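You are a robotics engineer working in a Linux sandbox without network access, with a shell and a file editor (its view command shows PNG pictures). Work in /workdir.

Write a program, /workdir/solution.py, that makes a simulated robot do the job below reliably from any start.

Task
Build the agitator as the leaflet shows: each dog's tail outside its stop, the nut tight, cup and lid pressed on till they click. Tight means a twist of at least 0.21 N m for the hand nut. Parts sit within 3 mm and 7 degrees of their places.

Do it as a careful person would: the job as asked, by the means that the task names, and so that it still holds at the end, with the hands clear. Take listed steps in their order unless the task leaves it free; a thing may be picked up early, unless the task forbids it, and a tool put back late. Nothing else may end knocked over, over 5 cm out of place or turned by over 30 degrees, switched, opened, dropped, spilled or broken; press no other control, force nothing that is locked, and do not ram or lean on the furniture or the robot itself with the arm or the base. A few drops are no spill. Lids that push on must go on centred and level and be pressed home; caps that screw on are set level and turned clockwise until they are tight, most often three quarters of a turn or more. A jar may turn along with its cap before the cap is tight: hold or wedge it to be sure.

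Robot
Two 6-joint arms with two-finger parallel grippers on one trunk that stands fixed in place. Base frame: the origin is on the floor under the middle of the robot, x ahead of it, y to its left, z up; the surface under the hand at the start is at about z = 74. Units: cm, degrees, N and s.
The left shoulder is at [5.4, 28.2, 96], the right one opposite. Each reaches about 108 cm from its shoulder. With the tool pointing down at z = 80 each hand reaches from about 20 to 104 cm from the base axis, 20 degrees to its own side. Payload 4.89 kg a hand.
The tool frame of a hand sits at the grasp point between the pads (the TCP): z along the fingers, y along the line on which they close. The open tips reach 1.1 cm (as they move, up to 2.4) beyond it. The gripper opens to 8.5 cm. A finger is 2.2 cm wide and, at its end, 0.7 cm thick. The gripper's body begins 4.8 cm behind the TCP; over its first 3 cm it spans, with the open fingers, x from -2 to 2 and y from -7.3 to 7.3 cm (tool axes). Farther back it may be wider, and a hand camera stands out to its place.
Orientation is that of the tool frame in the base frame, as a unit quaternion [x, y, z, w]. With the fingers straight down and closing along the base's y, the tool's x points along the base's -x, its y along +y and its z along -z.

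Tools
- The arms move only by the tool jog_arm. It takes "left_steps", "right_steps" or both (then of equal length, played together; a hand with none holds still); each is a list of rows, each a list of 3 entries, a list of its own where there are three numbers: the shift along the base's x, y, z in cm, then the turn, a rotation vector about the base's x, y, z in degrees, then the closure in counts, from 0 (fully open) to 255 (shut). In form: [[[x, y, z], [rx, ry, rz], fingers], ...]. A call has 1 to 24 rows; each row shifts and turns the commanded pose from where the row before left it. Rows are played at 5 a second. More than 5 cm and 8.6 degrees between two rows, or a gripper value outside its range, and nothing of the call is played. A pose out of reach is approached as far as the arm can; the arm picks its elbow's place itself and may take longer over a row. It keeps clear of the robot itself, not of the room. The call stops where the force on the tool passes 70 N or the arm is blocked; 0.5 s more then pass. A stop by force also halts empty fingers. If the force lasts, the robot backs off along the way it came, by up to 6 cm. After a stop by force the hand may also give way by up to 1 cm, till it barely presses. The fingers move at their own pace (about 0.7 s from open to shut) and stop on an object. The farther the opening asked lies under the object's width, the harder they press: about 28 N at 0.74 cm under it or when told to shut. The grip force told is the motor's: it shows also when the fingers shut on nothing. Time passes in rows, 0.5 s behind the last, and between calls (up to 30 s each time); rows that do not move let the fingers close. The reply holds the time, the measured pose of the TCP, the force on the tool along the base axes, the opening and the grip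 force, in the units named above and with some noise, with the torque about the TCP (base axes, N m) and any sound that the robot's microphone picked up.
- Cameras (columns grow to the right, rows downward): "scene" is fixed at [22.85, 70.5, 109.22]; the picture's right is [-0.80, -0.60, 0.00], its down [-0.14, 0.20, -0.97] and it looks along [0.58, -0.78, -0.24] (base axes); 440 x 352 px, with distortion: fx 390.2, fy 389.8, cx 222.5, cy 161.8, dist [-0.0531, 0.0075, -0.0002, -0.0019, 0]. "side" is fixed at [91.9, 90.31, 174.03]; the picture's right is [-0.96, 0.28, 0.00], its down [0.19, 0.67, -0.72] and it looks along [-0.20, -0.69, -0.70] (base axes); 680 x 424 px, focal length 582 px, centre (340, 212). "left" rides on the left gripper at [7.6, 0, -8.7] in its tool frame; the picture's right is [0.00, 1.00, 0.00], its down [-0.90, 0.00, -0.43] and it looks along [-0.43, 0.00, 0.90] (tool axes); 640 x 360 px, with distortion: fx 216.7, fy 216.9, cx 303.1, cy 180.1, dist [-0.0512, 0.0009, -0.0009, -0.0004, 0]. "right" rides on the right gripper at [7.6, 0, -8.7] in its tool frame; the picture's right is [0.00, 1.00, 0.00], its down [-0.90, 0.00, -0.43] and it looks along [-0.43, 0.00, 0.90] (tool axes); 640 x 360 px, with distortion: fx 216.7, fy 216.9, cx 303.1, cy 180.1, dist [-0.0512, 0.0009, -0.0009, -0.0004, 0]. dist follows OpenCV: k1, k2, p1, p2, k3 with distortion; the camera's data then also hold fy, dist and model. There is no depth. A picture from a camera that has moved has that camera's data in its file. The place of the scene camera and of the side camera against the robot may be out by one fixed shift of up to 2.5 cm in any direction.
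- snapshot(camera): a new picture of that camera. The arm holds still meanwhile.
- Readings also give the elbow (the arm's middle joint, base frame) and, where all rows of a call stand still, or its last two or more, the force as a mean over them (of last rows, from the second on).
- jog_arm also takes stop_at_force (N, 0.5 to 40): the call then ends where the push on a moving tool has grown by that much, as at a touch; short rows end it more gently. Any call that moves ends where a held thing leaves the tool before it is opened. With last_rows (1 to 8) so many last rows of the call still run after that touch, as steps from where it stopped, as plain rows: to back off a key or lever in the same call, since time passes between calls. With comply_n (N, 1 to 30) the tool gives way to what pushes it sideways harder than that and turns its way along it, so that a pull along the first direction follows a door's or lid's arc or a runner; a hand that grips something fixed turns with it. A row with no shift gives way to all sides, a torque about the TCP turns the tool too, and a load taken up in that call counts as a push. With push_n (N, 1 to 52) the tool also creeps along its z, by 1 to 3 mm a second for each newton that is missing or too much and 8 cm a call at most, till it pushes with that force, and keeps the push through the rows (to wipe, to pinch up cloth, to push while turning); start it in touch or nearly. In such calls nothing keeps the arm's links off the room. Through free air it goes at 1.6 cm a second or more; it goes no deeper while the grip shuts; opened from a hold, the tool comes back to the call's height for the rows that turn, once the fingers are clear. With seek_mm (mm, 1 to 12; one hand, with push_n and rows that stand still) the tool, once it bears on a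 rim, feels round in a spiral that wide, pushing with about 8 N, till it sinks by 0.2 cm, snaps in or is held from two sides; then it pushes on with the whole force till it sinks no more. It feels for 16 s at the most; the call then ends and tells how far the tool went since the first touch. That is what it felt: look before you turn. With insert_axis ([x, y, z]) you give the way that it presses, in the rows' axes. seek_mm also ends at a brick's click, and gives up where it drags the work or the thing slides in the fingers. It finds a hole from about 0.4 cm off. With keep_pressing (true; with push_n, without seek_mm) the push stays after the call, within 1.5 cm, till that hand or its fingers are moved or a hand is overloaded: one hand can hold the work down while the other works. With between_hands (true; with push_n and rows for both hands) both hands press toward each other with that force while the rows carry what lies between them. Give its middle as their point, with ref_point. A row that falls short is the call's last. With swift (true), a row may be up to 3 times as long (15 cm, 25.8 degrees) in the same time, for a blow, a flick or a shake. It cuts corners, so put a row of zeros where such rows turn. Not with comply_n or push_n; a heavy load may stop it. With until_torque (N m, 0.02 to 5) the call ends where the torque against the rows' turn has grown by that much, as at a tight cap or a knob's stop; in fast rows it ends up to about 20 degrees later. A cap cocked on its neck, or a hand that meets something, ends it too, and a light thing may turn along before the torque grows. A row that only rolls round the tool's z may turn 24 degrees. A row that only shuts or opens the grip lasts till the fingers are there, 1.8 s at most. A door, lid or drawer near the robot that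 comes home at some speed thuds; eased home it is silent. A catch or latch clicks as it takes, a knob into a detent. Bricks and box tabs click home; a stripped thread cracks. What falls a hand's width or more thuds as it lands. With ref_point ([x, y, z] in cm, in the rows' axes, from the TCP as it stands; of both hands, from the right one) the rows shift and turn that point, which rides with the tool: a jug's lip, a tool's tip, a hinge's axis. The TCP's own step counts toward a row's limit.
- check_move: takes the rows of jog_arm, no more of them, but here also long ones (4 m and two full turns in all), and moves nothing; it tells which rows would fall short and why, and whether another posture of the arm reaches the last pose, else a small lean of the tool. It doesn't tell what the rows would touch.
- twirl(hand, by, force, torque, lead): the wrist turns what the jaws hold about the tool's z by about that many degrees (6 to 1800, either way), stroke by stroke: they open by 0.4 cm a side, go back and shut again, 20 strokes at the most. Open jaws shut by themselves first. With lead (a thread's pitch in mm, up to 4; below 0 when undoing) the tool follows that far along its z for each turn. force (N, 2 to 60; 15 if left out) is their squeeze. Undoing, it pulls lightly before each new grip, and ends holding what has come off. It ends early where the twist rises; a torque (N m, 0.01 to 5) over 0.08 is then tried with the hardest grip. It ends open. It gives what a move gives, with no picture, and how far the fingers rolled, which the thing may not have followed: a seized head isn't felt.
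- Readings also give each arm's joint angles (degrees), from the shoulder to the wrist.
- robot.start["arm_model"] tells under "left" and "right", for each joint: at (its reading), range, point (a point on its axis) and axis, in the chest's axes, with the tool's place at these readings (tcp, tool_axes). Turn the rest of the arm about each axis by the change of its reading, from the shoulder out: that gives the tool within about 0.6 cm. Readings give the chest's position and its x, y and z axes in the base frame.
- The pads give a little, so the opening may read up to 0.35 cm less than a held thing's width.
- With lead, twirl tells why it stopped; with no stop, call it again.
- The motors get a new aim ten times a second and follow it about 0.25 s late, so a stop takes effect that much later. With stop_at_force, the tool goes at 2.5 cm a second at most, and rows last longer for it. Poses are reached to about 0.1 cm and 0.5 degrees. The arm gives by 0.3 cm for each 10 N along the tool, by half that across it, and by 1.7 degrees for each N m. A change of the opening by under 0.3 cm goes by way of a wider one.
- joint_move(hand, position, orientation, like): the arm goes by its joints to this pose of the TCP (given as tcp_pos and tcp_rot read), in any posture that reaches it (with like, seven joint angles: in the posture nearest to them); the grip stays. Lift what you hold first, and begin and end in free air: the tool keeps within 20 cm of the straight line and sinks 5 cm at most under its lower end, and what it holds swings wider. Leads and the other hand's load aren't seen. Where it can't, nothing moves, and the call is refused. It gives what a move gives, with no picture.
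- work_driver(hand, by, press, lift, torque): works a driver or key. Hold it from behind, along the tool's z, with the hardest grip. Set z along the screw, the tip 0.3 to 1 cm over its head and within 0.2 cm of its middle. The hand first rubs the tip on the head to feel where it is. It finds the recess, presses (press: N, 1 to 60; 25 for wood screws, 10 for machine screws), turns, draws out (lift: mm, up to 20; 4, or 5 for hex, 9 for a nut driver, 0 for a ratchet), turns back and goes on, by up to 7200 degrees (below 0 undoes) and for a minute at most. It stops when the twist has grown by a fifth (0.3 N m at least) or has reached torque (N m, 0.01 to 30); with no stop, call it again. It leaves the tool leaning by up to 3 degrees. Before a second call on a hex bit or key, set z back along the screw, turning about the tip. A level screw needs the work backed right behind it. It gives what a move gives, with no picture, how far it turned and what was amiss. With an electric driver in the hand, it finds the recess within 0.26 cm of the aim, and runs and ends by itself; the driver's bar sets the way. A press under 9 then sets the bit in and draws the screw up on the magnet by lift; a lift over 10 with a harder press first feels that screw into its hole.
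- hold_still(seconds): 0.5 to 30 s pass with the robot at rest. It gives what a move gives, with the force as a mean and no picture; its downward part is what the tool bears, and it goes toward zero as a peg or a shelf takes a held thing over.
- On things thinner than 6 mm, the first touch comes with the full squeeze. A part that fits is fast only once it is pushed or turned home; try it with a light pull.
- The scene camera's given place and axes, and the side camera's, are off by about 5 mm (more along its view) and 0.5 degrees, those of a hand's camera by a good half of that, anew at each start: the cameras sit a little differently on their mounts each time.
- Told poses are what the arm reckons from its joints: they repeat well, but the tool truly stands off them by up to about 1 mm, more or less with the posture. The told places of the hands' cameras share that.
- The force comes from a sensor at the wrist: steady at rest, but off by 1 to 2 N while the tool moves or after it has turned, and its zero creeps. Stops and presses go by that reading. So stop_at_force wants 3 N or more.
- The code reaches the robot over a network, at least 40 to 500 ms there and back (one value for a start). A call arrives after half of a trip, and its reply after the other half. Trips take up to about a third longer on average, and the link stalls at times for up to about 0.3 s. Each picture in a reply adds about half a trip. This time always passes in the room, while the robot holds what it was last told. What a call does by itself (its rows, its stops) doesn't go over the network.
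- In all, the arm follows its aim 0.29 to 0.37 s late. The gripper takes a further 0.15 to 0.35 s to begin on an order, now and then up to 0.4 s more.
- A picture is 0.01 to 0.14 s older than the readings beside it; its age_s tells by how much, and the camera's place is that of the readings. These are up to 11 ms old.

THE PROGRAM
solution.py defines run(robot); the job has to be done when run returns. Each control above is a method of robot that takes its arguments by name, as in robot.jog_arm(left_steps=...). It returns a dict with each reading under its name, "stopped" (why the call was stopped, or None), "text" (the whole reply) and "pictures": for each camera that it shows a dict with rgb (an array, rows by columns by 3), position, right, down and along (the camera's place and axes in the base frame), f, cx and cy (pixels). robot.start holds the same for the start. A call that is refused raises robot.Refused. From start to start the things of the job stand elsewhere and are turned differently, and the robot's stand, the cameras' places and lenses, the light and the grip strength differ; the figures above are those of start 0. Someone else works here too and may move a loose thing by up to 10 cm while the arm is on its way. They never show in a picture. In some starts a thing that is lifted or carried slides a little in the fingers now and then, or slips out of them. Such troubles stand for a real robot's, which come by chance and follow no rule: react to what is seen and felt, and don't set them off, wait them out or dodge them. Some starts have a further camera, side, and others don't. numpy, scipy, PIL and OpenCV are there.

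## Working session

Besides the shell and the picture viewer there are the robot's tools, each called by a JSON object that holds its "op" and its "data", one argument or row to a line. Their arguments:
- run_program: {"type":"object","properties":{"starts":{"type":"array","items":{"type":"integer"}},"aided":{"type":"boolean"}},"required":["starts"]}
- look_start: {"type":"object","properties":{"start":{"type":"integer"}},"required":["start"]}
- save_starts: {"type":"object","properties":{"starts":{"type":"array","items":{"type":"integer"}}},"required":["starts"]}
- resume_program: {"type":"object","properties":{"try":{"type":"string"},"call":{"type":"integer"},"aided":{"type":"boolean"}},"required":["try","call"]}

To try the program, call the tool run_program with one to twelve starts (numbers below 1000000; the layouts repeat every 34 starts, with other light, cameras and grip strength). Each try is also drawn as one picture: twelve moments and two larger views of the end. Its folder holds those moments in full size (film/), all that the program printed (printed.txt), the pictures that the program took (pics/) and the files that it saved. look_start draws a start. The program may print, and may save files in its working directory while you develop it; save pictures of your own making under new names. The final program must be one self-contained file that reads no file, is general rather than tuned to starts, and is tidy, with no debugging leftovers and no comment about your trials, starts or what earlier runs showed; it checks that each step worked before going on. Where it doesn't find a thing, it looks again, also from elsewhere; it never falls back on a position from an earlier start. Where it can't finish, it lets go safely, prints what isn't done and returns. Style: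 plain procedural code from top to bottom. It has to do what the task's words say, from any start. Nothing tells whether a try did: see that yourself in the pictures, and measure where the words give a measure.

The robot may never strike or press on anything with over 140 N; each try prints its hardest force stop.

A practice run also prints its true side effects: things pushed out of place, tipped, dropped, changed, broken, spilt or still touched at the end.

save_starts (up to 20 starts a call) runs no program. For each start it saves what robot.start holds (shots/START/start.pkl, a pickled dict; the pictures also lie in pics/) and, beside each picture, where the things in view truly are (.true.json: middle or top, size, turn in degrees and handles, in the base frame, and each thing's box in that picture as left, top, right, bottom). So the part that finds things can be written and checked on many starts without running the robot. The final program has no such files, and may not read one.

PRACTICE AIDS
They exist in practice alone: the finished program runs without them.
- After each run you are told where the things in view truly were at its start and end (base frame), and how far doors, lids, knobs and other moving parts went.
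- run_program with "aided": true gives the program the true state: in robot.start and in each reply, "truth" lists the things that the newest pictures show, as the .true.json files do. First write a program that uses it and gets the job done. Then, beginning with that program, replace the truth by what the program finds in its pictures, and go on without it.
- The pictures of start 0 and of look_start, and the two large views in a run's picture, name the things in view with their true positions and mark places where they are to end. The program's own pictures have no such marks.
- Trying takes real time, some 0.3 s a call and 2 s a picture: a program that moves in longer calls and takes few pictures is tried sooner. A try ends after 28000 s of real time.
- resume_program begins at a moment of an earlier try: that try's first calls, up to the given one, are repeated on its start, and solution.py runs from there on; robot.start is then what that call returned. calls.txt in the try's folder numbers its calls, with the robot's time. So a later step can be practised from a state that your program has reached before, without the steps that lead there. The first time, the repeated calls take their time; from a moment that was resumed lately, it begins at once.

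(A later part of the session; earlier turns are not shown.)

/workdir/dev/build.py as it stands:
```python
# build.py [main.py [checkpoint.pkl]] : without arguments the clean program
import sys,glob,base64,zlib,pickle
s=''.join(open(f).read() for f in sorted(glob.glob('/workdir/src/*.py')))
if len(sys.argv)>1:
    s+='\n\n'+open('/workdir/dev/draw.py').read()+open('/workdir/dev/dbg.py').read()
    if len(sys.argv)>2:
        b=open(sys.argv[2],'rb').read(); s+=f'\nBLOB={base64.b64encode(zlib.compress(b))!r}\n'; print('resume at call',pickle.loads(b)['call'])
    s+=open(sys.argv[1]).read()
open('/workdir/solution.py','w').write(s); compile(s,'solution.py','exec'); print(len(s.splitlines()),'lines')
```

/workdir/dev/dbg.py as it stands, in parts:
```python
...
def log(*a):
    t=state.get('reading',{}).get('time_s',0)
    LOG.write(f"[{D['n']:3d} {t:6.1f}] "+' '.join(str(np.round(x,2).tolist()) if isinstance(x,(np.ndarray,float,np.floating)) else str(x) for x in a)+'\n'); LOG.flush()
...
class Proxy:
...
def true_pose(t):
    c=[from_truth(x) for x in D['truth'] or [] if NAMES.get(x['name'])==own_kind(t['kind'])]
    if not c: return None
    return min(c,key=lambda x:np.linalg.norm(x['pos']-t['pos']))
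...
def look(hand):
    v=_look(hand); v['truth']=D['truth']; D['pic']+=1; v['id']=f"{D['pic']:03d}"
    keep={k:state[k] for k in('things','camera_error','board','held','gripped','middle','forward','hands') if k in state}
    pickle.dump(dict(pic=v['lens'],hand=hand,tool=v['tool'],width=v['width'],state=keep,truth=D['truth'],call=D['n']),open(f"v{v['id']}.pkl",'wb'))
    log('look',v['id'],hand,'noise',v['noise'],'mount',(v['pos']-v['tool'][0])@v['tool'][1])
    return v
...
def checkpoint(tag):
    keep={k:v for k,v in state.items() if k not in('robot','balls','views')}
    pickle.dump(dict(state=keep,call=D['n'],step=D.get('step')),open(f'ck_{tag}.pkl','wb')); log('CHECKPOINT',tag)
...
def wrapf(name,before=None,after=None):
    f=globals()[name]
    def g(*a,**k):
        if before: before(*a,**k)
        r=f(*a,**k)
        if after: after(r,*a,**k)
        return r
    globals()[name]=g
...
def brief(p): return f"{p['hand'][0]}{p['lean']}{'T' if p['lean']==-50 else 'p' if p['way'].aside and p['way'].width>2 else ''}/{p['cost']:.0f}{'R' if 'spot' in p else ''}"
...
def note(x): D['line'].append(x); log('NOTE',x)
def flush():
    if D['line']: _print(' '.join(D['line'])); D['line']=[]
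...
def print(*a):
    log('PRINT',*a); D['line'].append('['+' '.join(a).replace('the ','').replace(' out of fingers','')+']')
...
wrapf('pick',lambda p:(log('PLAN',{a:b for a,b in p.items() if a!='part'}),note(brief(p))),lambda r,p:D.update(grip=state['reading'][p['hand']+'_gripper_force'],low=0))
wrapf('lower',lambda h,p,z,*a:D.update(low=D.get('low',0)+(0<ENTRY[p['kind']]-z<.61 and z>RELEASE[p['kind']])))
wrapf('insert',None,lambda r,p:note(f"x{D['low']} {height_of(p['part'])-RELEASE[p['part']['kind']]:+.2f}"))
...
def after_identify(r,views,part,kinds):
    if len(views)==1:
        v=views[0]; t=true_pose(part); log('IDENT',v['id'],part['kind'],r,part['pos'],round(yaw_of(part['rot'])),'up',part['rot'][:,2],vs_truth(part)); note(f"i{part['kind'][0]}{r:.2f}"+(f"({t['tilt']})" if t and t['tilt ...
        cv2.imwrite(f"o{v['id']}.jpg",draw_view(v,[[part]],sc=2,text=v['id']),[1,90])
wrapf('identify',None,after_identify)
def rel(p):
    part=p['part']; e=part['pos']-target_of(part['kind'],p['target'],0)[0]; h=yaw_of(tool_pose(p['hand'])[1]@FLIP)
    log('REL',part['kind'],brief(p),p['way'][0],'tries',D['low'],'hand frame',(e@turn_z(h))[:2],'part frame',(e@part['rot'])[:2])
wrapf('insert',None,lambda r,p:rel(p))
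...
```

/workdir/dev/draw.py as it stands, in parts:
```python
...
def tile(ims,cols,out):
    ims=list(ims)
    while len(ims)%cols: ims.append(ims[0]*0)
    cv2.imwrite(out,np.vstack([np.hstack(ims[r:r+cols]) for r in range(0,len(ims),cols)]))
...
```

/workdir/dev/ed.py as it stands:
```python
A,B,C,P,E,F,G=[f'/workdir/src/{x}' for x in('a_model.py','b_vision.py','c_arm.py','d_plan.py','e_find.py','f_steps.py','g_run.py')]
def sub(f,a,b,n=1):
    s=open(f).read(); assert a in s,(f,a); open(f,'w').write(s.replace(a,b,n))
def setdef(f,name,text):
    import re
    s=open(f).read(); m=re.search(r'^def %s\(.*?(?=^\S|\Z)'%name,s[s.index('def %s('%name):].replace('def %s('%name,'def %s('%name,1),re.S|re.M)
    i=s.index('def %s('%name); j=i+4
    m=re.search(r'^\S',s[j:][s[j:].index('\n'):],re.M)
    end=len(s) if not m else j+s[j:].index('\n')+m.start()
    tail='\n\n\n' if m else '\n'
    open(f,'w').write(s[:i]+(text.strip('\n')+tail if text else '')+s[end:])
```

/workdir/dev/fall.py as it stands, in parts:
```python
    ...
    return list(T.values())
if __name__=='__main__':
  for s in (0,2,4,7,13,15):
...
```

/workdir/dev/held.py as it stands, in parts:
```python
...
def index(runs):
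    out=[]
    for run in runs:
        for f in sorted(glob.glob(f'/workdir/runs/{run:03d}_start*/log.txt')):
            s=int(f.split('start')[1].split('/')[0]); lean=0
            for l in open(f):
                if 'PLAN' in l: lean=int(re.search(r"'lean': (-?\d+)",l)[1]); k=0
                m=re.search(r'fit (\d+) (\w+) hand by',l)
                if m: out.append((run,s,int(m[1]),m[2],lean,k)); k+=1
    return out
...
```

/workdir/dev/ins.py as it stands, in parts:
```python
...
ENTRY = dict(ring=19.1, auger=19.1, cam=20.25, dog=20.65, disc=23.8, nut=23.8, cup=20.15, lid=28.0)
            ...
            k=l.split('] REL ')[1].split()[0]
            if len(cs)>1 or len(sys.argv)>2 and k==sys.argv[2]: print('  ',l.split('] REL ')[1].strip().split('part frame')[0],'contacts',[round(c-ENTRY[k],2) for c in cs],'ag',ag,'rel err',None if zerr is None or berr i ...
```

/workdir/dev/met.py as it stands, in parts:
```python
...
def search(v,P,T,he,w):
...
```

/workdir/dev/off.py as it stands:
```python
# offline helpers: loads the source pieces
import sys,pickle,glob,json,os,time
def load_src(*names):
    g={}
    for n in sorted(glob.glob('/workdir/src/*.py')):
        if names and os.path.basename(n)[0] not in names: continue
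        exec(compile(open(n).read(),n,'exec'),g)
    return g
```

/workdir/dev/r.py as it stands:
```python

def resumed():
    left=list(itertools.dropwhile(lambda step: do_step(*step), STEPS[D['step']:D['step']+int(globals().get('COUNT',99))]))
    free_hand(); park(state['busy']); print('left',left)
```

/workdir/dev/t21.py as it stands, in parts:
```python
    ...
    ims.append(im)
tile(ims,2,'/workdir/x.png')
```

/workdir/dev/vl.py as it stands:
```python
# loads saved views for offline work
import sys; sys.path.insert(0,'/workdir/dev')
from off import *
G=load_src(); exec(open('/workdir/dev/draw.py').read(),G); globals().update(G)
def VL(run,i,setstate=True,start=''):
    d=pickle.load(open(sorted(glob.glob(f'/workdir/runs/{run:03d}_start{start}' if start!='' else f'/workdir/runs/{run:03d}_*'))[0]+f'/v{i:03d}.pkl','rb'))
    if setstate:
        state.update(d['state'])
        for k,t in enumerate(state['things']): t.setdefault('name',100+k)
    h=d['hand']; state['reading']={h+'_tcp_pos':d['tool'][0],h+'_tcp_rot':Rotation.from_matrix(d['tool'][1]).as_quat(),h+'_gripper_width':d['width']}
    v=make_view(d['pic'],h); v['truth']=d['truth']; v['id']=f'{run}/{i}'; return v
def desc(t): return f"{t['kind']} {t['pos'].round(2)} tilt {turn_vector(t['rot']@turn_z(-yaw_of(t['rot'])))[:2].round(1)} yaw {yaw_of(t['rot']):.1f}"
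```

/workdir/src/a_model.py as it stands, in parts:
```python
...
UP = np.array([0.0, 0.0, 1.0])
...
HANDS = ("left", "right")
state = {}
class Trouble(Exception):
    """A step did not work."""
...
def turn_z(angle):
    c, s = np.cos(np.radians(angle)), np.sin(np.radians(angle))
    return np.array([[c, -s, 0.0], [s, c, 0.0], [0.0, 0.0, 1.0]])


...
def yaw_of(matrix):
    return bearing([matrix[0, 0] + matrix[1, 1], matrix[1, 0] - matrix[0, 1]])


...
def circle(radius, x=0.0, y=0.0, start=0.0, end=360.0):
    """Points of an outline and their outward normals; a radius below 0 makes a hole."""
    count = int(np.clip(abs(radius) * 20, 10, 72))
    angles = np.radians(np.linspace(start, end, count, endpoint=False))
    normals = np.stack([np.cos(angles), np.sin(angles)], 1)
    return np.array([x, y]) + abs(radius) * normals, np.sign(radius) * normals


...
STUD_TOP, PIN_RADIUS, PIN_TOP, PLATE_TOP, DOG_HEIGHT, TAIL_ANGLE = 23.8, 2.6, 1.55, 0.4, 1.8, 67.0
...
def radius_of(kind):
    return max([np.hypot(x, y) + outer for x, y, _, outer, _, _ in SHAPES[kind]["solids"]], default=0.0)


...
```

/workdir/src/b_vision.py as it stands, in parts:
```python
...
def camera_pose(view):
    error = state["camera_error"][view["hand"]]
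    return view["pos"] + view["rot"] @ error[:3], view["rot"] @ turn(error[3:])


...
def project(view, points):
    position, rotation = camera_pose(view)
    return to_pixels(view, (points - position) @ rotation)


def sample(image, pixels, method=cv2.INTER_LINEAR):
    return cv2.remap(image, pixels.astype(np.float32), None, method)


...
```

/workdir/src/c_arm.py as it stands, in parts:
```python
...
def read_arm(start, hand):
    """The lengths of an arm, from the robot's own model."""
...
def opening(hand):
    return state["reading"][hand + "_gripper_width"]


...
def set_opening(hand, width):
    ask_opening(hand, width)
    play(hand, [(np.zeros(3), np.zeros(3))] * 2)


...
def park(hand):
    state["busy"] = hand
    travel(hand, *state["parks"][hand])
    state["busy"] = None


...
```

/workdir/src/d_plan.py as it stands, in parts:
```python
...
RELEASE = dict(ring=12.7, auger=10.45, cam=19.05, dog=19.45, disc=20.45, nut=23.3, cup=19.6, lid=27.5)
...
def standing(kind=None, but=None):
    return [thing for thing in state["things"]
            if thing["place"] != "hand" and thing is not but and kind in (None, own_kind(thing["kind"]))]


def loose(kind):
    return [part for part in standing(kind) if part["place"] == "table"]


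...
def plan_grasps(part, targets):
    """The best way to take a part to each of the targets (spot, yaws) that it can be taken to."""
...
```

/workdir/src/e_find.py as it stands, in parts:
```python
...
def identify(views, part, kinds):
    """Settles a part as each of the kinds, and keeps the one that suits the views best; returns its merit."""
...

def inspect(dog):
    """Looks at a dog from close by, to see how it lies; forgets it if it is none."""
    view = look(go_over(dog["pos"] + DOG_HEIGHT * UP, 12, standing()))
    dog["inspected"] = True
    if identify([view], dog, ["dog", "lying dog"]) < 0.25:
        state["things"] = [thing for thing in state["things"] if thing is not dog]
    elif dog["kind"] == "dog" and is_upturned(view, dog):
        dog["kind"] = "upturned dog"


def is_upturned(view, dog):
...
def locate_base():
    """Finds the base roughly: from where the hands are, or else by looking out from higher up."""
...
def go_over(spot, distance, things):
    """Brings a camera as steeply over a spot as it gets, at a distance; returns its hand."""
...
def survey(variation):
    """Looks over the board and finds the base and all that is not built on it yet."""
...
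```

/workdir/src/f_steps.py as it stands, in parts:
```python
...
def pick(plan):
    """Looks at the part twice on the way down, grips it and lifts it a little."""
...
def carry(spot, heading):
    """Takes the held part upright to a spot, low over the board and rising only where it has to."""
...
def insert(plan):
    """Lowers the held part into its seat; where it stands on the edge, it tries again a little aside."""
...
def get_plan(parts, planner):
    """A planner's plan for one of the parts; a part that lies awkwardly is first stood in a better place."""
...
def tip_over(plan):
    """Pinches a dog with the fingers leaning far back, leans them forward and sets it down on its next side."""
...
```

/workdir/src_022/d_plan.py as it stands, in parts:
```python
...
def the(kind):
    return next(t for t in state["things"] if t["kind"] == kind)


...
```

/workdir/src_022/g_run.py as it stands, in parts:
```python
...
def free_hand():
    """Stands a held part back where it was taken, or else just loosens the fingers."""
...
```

```bash
cd /workdir; cat > dev/x3.py <<'EOF'

def is_upturned(view,dog):
    t=true_pose(dog); log('HOLE',view['id'],t and t['tilt'],dog['pos'],yaw_of(dog['rot'])); return bool(t and t['tilt']>150)
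def run(robot):
    import zlib
    state.update(robot=Proxy(robot), reading=robot.start, heard="", held=None, busy=None, hands=[], things=[], balls={},
                 measured=False, board=75.0, closure={hand: 0 for hand in HANDS},
                 camera_error={hand: np.zeros(6) for hand in HANDS},
                 arms={hand: read_arm(robot.start, hand) for hand in HANDS})
    D['truth']=robot.start.get('truth')
    rng=np.random.default_rng(zlib.crc32(robot.start['pictures']['left']['rgb'].tobytes()))
    locate_base()
    for hand in HANDS: park(hand)
    survey(0)
    for dog in loose('dog'): inspect(dog)
    for n,kind in enumerate(['dog']*3):
        try:
            parts=loose(kind)
            part=parts[0]; mid=the('base')['pos']; out=turn_z(state['forward']+[-90,-140,170][n]+rng.uniform(-15,15))[:,0]
            R=radius_of('base')+radius_of(kind)+1
            if rng.random()<0.55: r,h=R,rng.uniform(8,25.5)
            else: r,h=rng.uniform(3+radius_of(kind),R),25.5
            spot=mid+r*out+h*UP
            plans=plan_grasps(part,{0:(spot,np.arange(0,360,30))})
            if not plans: part['place']='skip'; note(f'{kind} noplan'); continue
            pick(plans[0]); carry(spot,plans[0]['put'])
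            state['held']=None; set_opening(plans[0]['hand'],opening(plans[0]['hand'])+0.6)
            state['things']=[t for t in state['things'] if t is not part]
            note(f'DROP r{r:.0f} h{h:.0f}'); log('DROP',kind,r,h,spot)
        except Trouble as t:
            print(kind,str(t)); part['place']='skip'; state['held']=None
    checkpoint('dropped')
    resumed()
def resumed():
    for variation in (1,2):
      try:
        free_hand(); survey(variation)
        for k in range(8):
            for dog in loose("dog"):
                if not dog.get("inspected"): inspect(dog)
            dogs=[d for d in loose('dog') if d['kind']!='dog']
            if not dogs: break
            note(f"| {D['n']}")
            plan = get_plan(dogs, plan_tipping)
            while plan["part"]["kind"] != "dog":
                tip_over(plan)
            plan["part"]["inspected"] = False
        break
      except Trouble as t: print(str(t))
    free_hand(); park(state['busy']); flush()
EOF
python dev/build.py dev/x3.py
```

```text
1839 lines
```

{"op": "run_program", "data": {
  "starts": [16,17,20],
  "aided": true
}}

```text
start 16: the program ran to its end; ended at 356 s after 163 calls; force stops 0; side effects: none; picture: runs/023_start16/film.png
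truly, at the start (base frame, cm): agitator base middle [78.3, -1.3, 86.8], turned -90.0 degrees; thrust ring middle [61.5, 20.4, 75.3], turned 167.0 degrees; auger middle [86.3, 34.2, 79.7], turned 174.0 degrees; dog cam middle [72.3, -25.5, 75.7], turned -170.0 degrees; drive dog middle [71.4, -42.1, 75.8], turned 156.0 degrees; drive dog middle [61.1, -30.7, 75.8], turned -104.0 degrees; drive dog middle [61.3, -26.6, 75.8], turned 153.0 degrees; drive dog middle [76.0, -44.4, 75.8], turned -23.0 degrees; retainer disc middle [69.0, 31.6, 76.0], turned -180.0 degrees; hand nut middle [71.0, 20.6, 75.7], turned 60.0 degrees; softener cup middle [84.4, -21.8, 79.1], turned -90.0 degrees; cup lid middle [86.6, -40.9, 76.1], turned 72.0 degrees
truly, at the end (base frame, cm): agitator base middle [78.3, -1.3, 86.8], turned -90.0 degrees; thrust ring middle [61.5, 20.4, 75.3], turned 167.0 degrees; auger middle [86.3, 34.2, 79.7], turned 174.0 degrees; dog cam middle [72.3, -25.5, 75.7], turned -170.0 degrees; drive dog middle [71.4, -42.1, 75.8], turned 156.0 degrees; drive dog middle [63.9, 2.7, 75.8], turned -39.0 degrees; drive dog middle [63.5, -29.9, 75.8], turned -171.0 degrees; drive dog middle [62.9, -11.0, 75.8], turned 156.0 degrees; retainer disc middle [69.0, 31.6, 76.0], turned -180.0 degrees; hand nut middle [71.0, 20.6, 75.7], turned 60.0 degrees; softener cup middle [84.4, -21.8, 79.1], turned -90.0 degrees; cup lid middle [86.6, -40.9, 76.1], turned 72.0 degrees
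S0@4 t+0.01 id0.63 id0.62 id0.63 id0.64 r0/1 DROP r14 h23 r0/2 DROP r14 h20 r0/1 DROP r14 h14 S1@71 ODD{('dog',(82.1,-13.2,75.8)):180,('dog',(62.7,-10.8,75.2)):90} il0.64(90) id0.64(180) id0.65 id0.63 | 108 r-50T/13 id0.64 | 122 r-10p/36R r-50T/4 r-50T/4 id0.64

start 17: the program ran to its end; ended at 485 s after 218 calls; force stops 0; side effects: none; picture: runs/023_start17/film.png
truly, at the start (base frame, cm): agitator base middle [79.0, -8.0, 86.8], turned -92.0 degrees; thrust ring middle [63.1, 12.2, 75.3], turned -17.0 degrees; auger middle [81.6, 19.4, 79.7], turned 0.0 degrees; dog cam middle [69.9, -27.2, 75.7], turned -92.0 degrees; drive dog middle [61.2, -29.0, 75.8], turned -80.0 degrees; drive dog middle [66.3, -45.1, 75.8], turned -146.0 degrees; drive dog middle [90.2, -46.5, 75.8], turned 9.0 degrees; drive dog middle [63.7, -41.3, 75.8], turned -108.0 degrees; retainer disc middle [65.6, 25.9, 76.0], turned 156.0 degrees; hand nut middle [73.8, 32.6, 75.7], turned -56.0 degrees; softener cup middle [84.3, -28.7, 79.1], turned -92.0 degrees; cup lid middle [80.7, -43.9, 76.1], turned -89.0 degrees
truly, at the end (base frame, cm): agitator base middle [79.0, -8.0, 86.8], turned -92.0 degrees; thrust ring middle [63.1, 12.2, 75.3], turned -17.0 degrees; auger middle [81.6, 19.4, 79.7], turned 0.0 degrees; dog cam middle [69.9, -27.2, 75.7], turned -92.0 degrees; drive dog middle [61.2, -29.0, 75.8], turned -80.0 degrees; drive dog middle [64.4, -19.5, 75.8], turned 164.0 degrees; drive dog middle [64.5, -12.6, 75.8], turned -50.0 degrees; drive dog middle [61.0, -4.8, 75.8], turned 152.0 degrees; retainer disc middle [65.6, 25.9, 76.0], turned 156.0 degrees; hand nut middle [73.8, 32.6, 75.7], turned -56.0 degrees; softener cup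 middle [84.3, -28.7, 79.1], turned -92.0 degrees; cup lid middle [80.7, -43.9, 76.1], turned -89.0 degrees
S0@4 t-0.01 id0.71 id0.65 id0.56 id0.62 r20/13 DROP r14 h20 r0/2 DROP r6 h26 r0/1 DROP r14 h21 S1@75 ODD{('dog',(67.8,-9.7,75.8)):88,('dog',(76.8,-20.0,75.4)):80,('dog',(60.6,-4.4,75.8)):180} id0.43 il0.55(88) id0.57(180) il0.54(80) | 111 r-50T/15 r-50T/15 id0.70 | 138 r5/68R r-50T/28 id0.62(180) | 163 r-50T/26 r-50T/26 id0.69 | 189 r0/105R r-50T/64 id0.67

start 20: the program ran to its end; ended at 399 s after 173 calls; force stops 0; side effects: agit dog1 on the floor; picture: runs/023_start20/film.png
truly, at the start (base frame, cm): agitator base middle [78.5, 1.1, 86.8], turned -88.0 degrees; thrust ring middle [66.7, 19.1, 75.3], turned -88.0 degrees; auger middle [81.3, 26.5, 79.7], turned -177.0 degrees; dog cam middle [70.8, -18.8, 75.7], turned -88.0 degrees; drive dog middle [72.0, -26.2, 75.8], turned -89.0 degrees; drive dog middle [75.2, -41.0, 75.8], turned 5.0 degrees; drive dog middle [92.6, -36.8, 75.8], turned -177.0 degrees; drive dog middle [79.4, -39.7, 75.8], turned 174.0 degrees; retainer disc middle [79.4, 43.7, 76.0], turned -95.0 degrees; hand nut middle [61.8, 36.6, 75.7], turned -46.0 degrees; softener cup middle [85.4, -19.2, 79.1], turned -88.0 degrees; cup lid middle [85.4, -32.2, 76.1], turned -88.0 degrees
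truly, at the end (base frame, cm): agitator base middle [78.5, 1.1, 86.8], turned -88.0 degrees; thrust ring middle [66.7, 19.1, 75.3], turned -88.0 degrees; auger middle [81.3, 26.5, 79.7], turned -177.0 degrees; dog cam middle [70.8, -18.8, 75.7], turned -88.0 degrees; drive dog middle [63.1, -14.3, 75.8], turned 164.0 degrees; drive dog middle [75.6, -17.4, 75.2], turned -76.0 degrees; drive dog middle [79.4, -39.7, 75.8], turned 174.0 degrees; retainer disc middle [79.4, 43.7, 76.0], turned -95.0 degrees; hand nut middle [61.8, 36.6, 75.7], turned -46.0 degrees; softener cup middle [85.4, -19.2, 79.1], turned -88.0 degrees; cup lid middle [85.4, -32.2, 76.1], turned -88.0 degrees
S0@4 t-0.09 id0.49 id0.58 id0.54 id0.57 r25/14 DROP r8 h26 r0/1 DROP r14 h26 r10/6 DROP r9 h26 S1@76 ODD{('dog',(62.7,-14.2,75.8)):180,('dog',(66.3,11.7,0.9)):0,('dog',(75.6,-17.4,75.2)):90} il0.62(90) id0.54(180) id0.53 | 110 r-50T/27 r-50T/27 id0.58 | 136 [lying dog is out of reach] S2@137 ODD{('dog',(66.3,11.7,0.9)):0,('dog',(75.6,-17.4,75.2)):90} il0.62(90) id0.57 id0.52 | 171 [lying dog is out of reach]
```

```bash
cd /workdir/dev; cat > t23.py <<'EOF'
from vl import *
import re
def holes(runs):
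    out=[]
    for run in runs:
        for f in sorted(glob.glob(f'/workdir/runs/{run:03d}_start*/log.txt')):
            s=int(f.split('start')[1].split('/')[0])
            for l in open(f):
                m=re.search(r'HOLE (\d+) (\w+) (\[.*?\]) (\S+)',l)
                if m: out.append((run,s,int(m[1]),eval(m[2]),np.array(eval(m[3])),float(m[4])))
    return out
if __name__=='__main__':
    H=sorted(holes([23]),key=lambda h:-(h[3] or 0)); ims=[]
    for run,s,i,t,p,y in H[:24]:
        v=VL(run,i,start=s); g=np.arange(-1.0,1.0,.0125); X,Y=np.meshgrid(g,g); pts=p+np.dstack([X+.3,Y,0*X+1.8])@turn_z(y).T
        im=sample(v['lens']['rgb'].astype(np.float32),project(v,pts),cv2.INTER_CUBIC)[:,:,::-1]; im=(255*np.clip(im/np.percentile(im,99.5),0,1)).astype(np.uint8).copy()
        e=camera_pose(v)[0]-p-1.8*UP
        cv2.putText(im,f"{s}/{i} {t} a{np.degrees(np.arccos(e[2]/np.linalg.norm(e))):.0f}",(2,12),0,.4,(0,255,255)); ims.append(cv2.resize(im,(200,200)))
    tile(ims,6,'/workdir/x.png')
EOF
python t23.py
```

```text
(no output)
```

View /workdir/x.png

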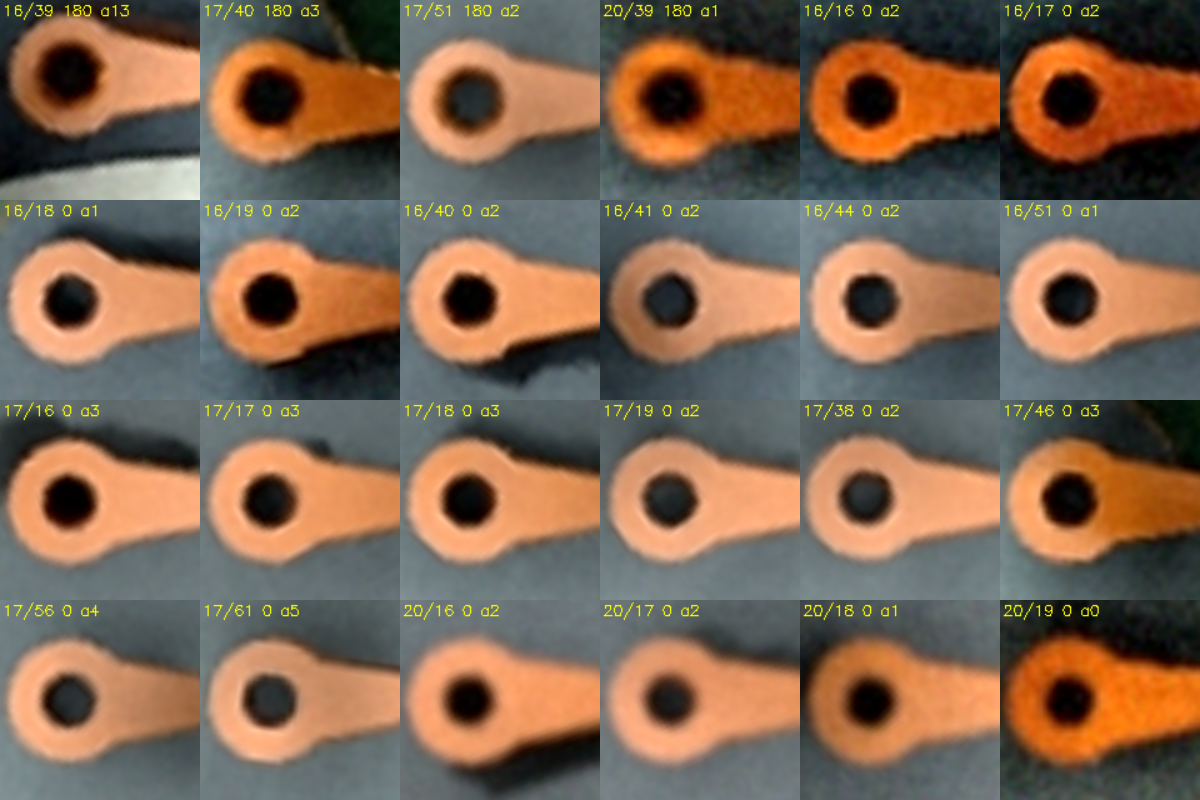

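```bash
cd /workdir/dev; cat > t24.py <<'EOF'
from t23 import *
H=sorted(holes(map(int,sys.argv[1:])),key=lambda h:-(h[3] or 0)); R=[]
for run,s,i,t,p,y in H:
    v=VL(run,i,start=s); rs=np.array([.1,.24,.28,.32,.36,.40,.44,.48]); a=np.radians(np.arange(0,360,10))
    pts=p+np.stack([np.outer(rs,np.cos(a)),np.outer(rs,np.sin(a)),np.full((len(rs),36),1.8)],2)
    pr=sample(v['image'][...,0].copy(),project(v,pts),cv2.INTER_CUBIC).mean(1); q=(pr-pr[0])/(pr[6]-pr[0]); R.append((t,q))
    if t: print(s,i,t,q.round(2))
U=np.array([q for t,q in R if not t]); print(len(U),U.min(0).round(2),U.max(0).round(2))
EOF
python t24.py 23
```

```text
16 39 180 [0.   2.72 3.08 2.98 2.41 1.58 1.   0.95]
17 40 180 [0.   0.23 0.43 0.65 0.83 0.95 1.   1.  ]
17 51 180 [0.   0.16 0.33 0.54 0.76 0.92 1.   1.01]
20 39 180 [0.   0.27 0.44 0.63 0.81 0.93 1.   1.02]
24 [0.   0.27 0.57 0.82 0.94 0.99 1.   0.99] [0.   0.51 0.71 0.88 0.98 1.01 1.   1.  ]
```

```bash
cd /workdir; grep -h "IDENT\|FOUND.*dog" runs/023_start16/log.txt runs/023_start17/log.txt runs/023_start20/log.txt | cut -c1-170 | awk 'NR>8' | grep -v "tilt 0$" | head -40; python - <<'EOF'
import cv2,numpy as np
ims=[cv2.imread(f'/workdir/runs/023_start{s}/o{i:03d}.jpg') for s,i in ((16,39),(16,38),(17,39),(17,41),(20,38),(20,39))]
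cv2.imwrite('/workdir/x.png',np.vstack([np.hstack([im[60:460,400:830] for im in ims[k:k+3]]) for k in (0,3)]))
EOF
```

```text
[ 97  190.2] FOUND lying dog table [63.21, -10.59, 74.95] -151.0 merit 0.6
[ 97  190.2] FOUND dog table [81.57, -13.38, 74.95] 23.9 merit 0.65
[ 97  190.2] FOUND dog table [71.82, -41.67, 74.95] -134.4 merit 0.56
[ 97  190.2] FOUND dog table [63.43, 2.31, 74.95] 30.7 merit 0.57
[ 99  212.9] IDENT 038 lying dog 0.64 [63.3, -10.57, 74.95] -152 up [0.0, 0.0, 1.0]  err [0.72, -0.36, 0.95] 23.4 tilt 90
[102  222.4] IDENT 039 dog 0.64 [81.48, -13.17, 75.07] 23 up [0.06, -0.13, 0.99]  err [-1.19, 0.19, 0.17] -135.0 tilt 180
[ 34   58.4] FOUND dog table [90.23, -47.14, 74.99] 80.4 merit 0.64
[ 34   58.4] FOUND dog table [66.16, -44.59, 74.99] -78.8 merit 0.58
[ 34   58.4] FOUND dog table [63.28, -40.97, 74.99] -42.0 merit 0.59
[ 34   58.4] FOUND dog table [60.67, -29.02, 74.99] -12.2 merit 0.57
[101  205.1] FOUND dog table [60.66, -29.02, 74.99] -11.9 merit 0.58
[101  205.1] FOUND lying dog table [68.44, -9.72, 74.99] 175.7 merit 0.57
[101  205.1] FOUND dog table [61.21, -4.28, 74.99] -152.3 merit 0.6
[101  205.1] FOUND lying dog table [77.06, -20.6, 75.23] 106.1 merit 0.66
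[106  236.8] IDENT 039 lying dog 0.55 [68.43, -9.86, 75.29] 174 up [-0.19, 0.02, 0.98]  err [0.71, 0.43, 0.39] 7.5 tilt 88
[109  244.4] IDENT 040 dog 0.57 [61.22, -4.25, 74.99] -154 up [0.0, 0.0, 1.0]  err [1.2, 0.02, 0.09] -134.7 tilt 180
[111  249.7] IDENT 041 lying dog 0.54 [77.04, -20.54, 75.04] 107 up [-0.09, -0.07, 0.99]  err [0.82, -0.68, 1.04] 37.3 tilt 80
[163  362.8] IDENT 051 dog 0.62 [64.34, -18.97, 74.99] -141 up [0.0, 0.0, 1.0]  err [1.03, 0.22, 0.09] -134.2 tilt 180
[ 36   62.4] FOUND dog table [92.74, -36.27, 74.93] -99.9 merit 0.55
[ 36   62.4] FOUND dog table [71.52, -26.02, 74.93] -23.8 merit 0.53
[ 36   62.4] FOUND dog table [75.29, -41.69, 74.93] 76.2 merit 0.52
[ 36   62.4] FOUND lying dog table [79.92, -39.1, 74.93] -89.0 merit 0.42
[102  212.0] FOUND lying dog table [75.48, -16.92, 74.93] -75.4 merit 0.67
[102  212.0] FOUND dog table [63.25, -13.9, 74.93] -140.4 merit 0.51
[102  212.0] FOUND dog table [79.67, -39.13, 74.93] -114.2 merit 0.47
[105  238.3] IDENT 038 lying dog 0.62 [75.38, -16.89, 74.93] -76 up [0.0, 0.0, 1.0]  err [0.38, 0.48, 0.93] 23.1 tilt 90
[107  244.2] IDENT 039 dog 0.54 [63.27, -13.8, 74.93] -141 up [0.0, 0.0, 1.0]  err [1.16, 0.38, 0.03] -133.3 tilt 180
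[163  354.2] FOUND lying dog table [75.46, -16.94, 74.93] -73.9 merit 0.69
[163  354.2] FOUND dog table [63.44, -13.78, 74.93] -129.2 merit 0.54
[163  354.2] FOUND dog table [79.66, -39.1, 74.93] -114.3 merit 0.48
[166  380.2] IDENT 058 lying dog 0.62 [75.39, -16.88, 74.93] -75 up [0.0, 0.0, 1.0]  err [0.38, 0.49, 0.93] 23.6 tilt 90
```

View /workdir/x.png

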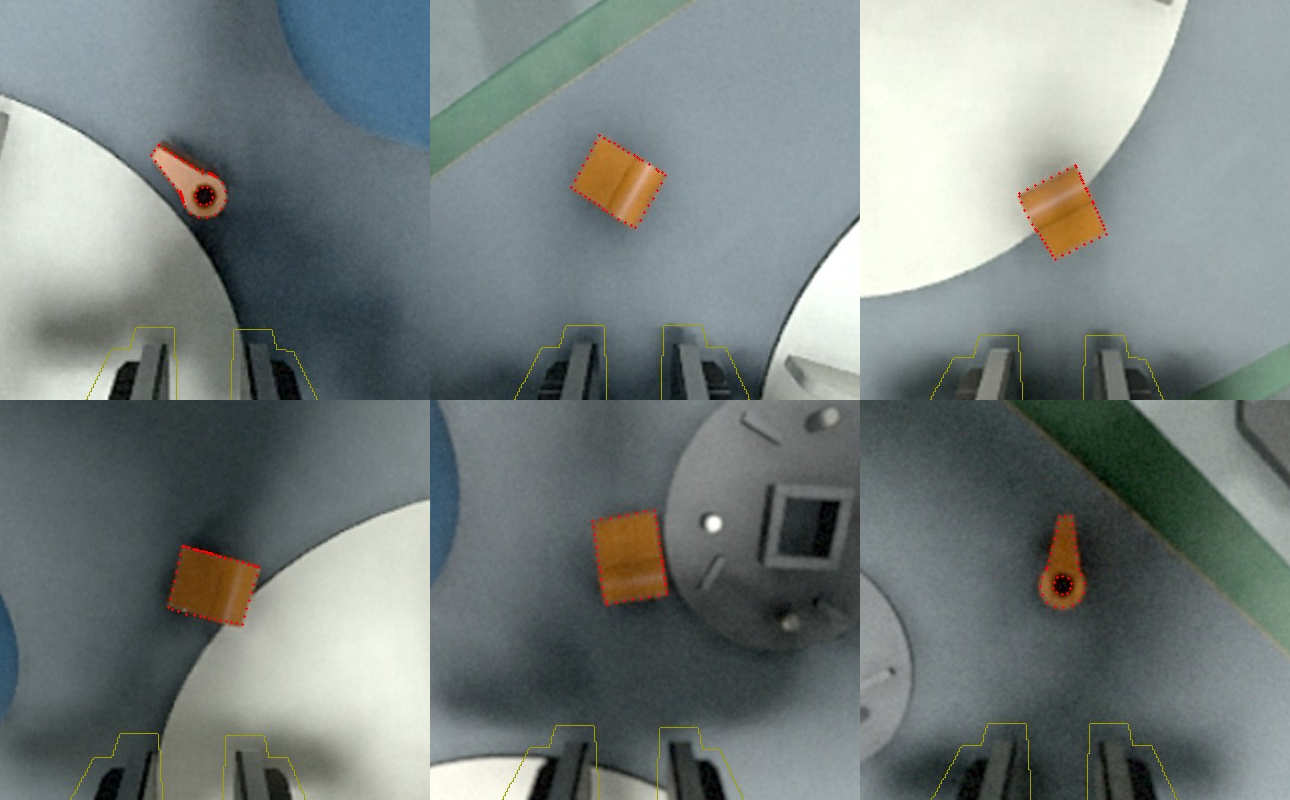

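```bash
cd /workdir; cat > /tmp/e4.py <<'EOF'
import sys,re; sys.path.insert(0,'/workdir/dev')
from ed import *
setdef(E,'inspect','''
def inspect(dog):
    """Looks at a dog from close by, to see how it lies."""
    view = look(go_over(dog["pos"] + DOG_HEIGHT * UP, 12, standing()))
    if identify([view], dog, ["dog", "lying dog"]) < 0.25:
        raise Trouble("a dog is not where it was")
    if dog["kind"] == "dog" and rim_brightness(view, dog) < 0.73:
        dog["kind"] = "upturned dog"
    dog["inspected"] = True
''')
setdef(E,'is_upturned','''
def rim_brightness(view, dog):
    """How bright the rim of a dog's hole is, from 0 as the hole to 1 as the head; on its underside it is a dark chamfer."""
    rings = np.array([np.insert(radius * circle(1)[1], 2, DOG_HEIGHT, axis=1) for radius in (0.1, 0.32, 0.44)])
    hole, rim, head = sample(view["image"], project(view, dog["pos"] + rings @ dog["rot"].T), cv2.INTER_CUBIC)[..., 0].mean(1)
    return (rim - hole) / max(head - hole, 1.0)
''')
D_='/workdir/dev/dbg.py'
sub(D_,"def rel(p):","""wrapf('rim_brightness',None,lambda r,view,dog:(log('HOLE',view['id'],(true_pose(dog) or {}).get('tilt'),dog['pos'],yaw_of(dog['rot']),'ratio',r),r<0.8 and note(f'h{r:.2f}')))
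def rel(p):""")
sub(D_,"""note(f"i{part['kind'][0]}{r:.2f}"+""","""(r<.45 or part['kind']!='dog' or (t and t['tilt'])) and note(f"i{part['kind'][0]}{r:.2f}"+""")
sub(D_,"(0<ENTRY[p['kind']]-z<.61 and z>RELEASE[p['kind']])","(a[-1]==5)")
sub(D_,"brief(p),p['way'][0],","brief(p),p['way'].heading,")
EOF
python /tmp/e4.py; sed -i "s/\"'stop_at_force': 4\" in l/re.search(\"'stop_at_force': [45]\",l)/; s/if len(cs)>1 or len(sys.argv)>2 and k==sys.argv\[2\]/if (k==sys.argv[2] if len(sys.argv)>2 else len(cs)>1)/; /print(f.split/d" dev/ins.py; python dev/build.py dev/r.py; cp -r src src_024
```

```text
1797 lines
```

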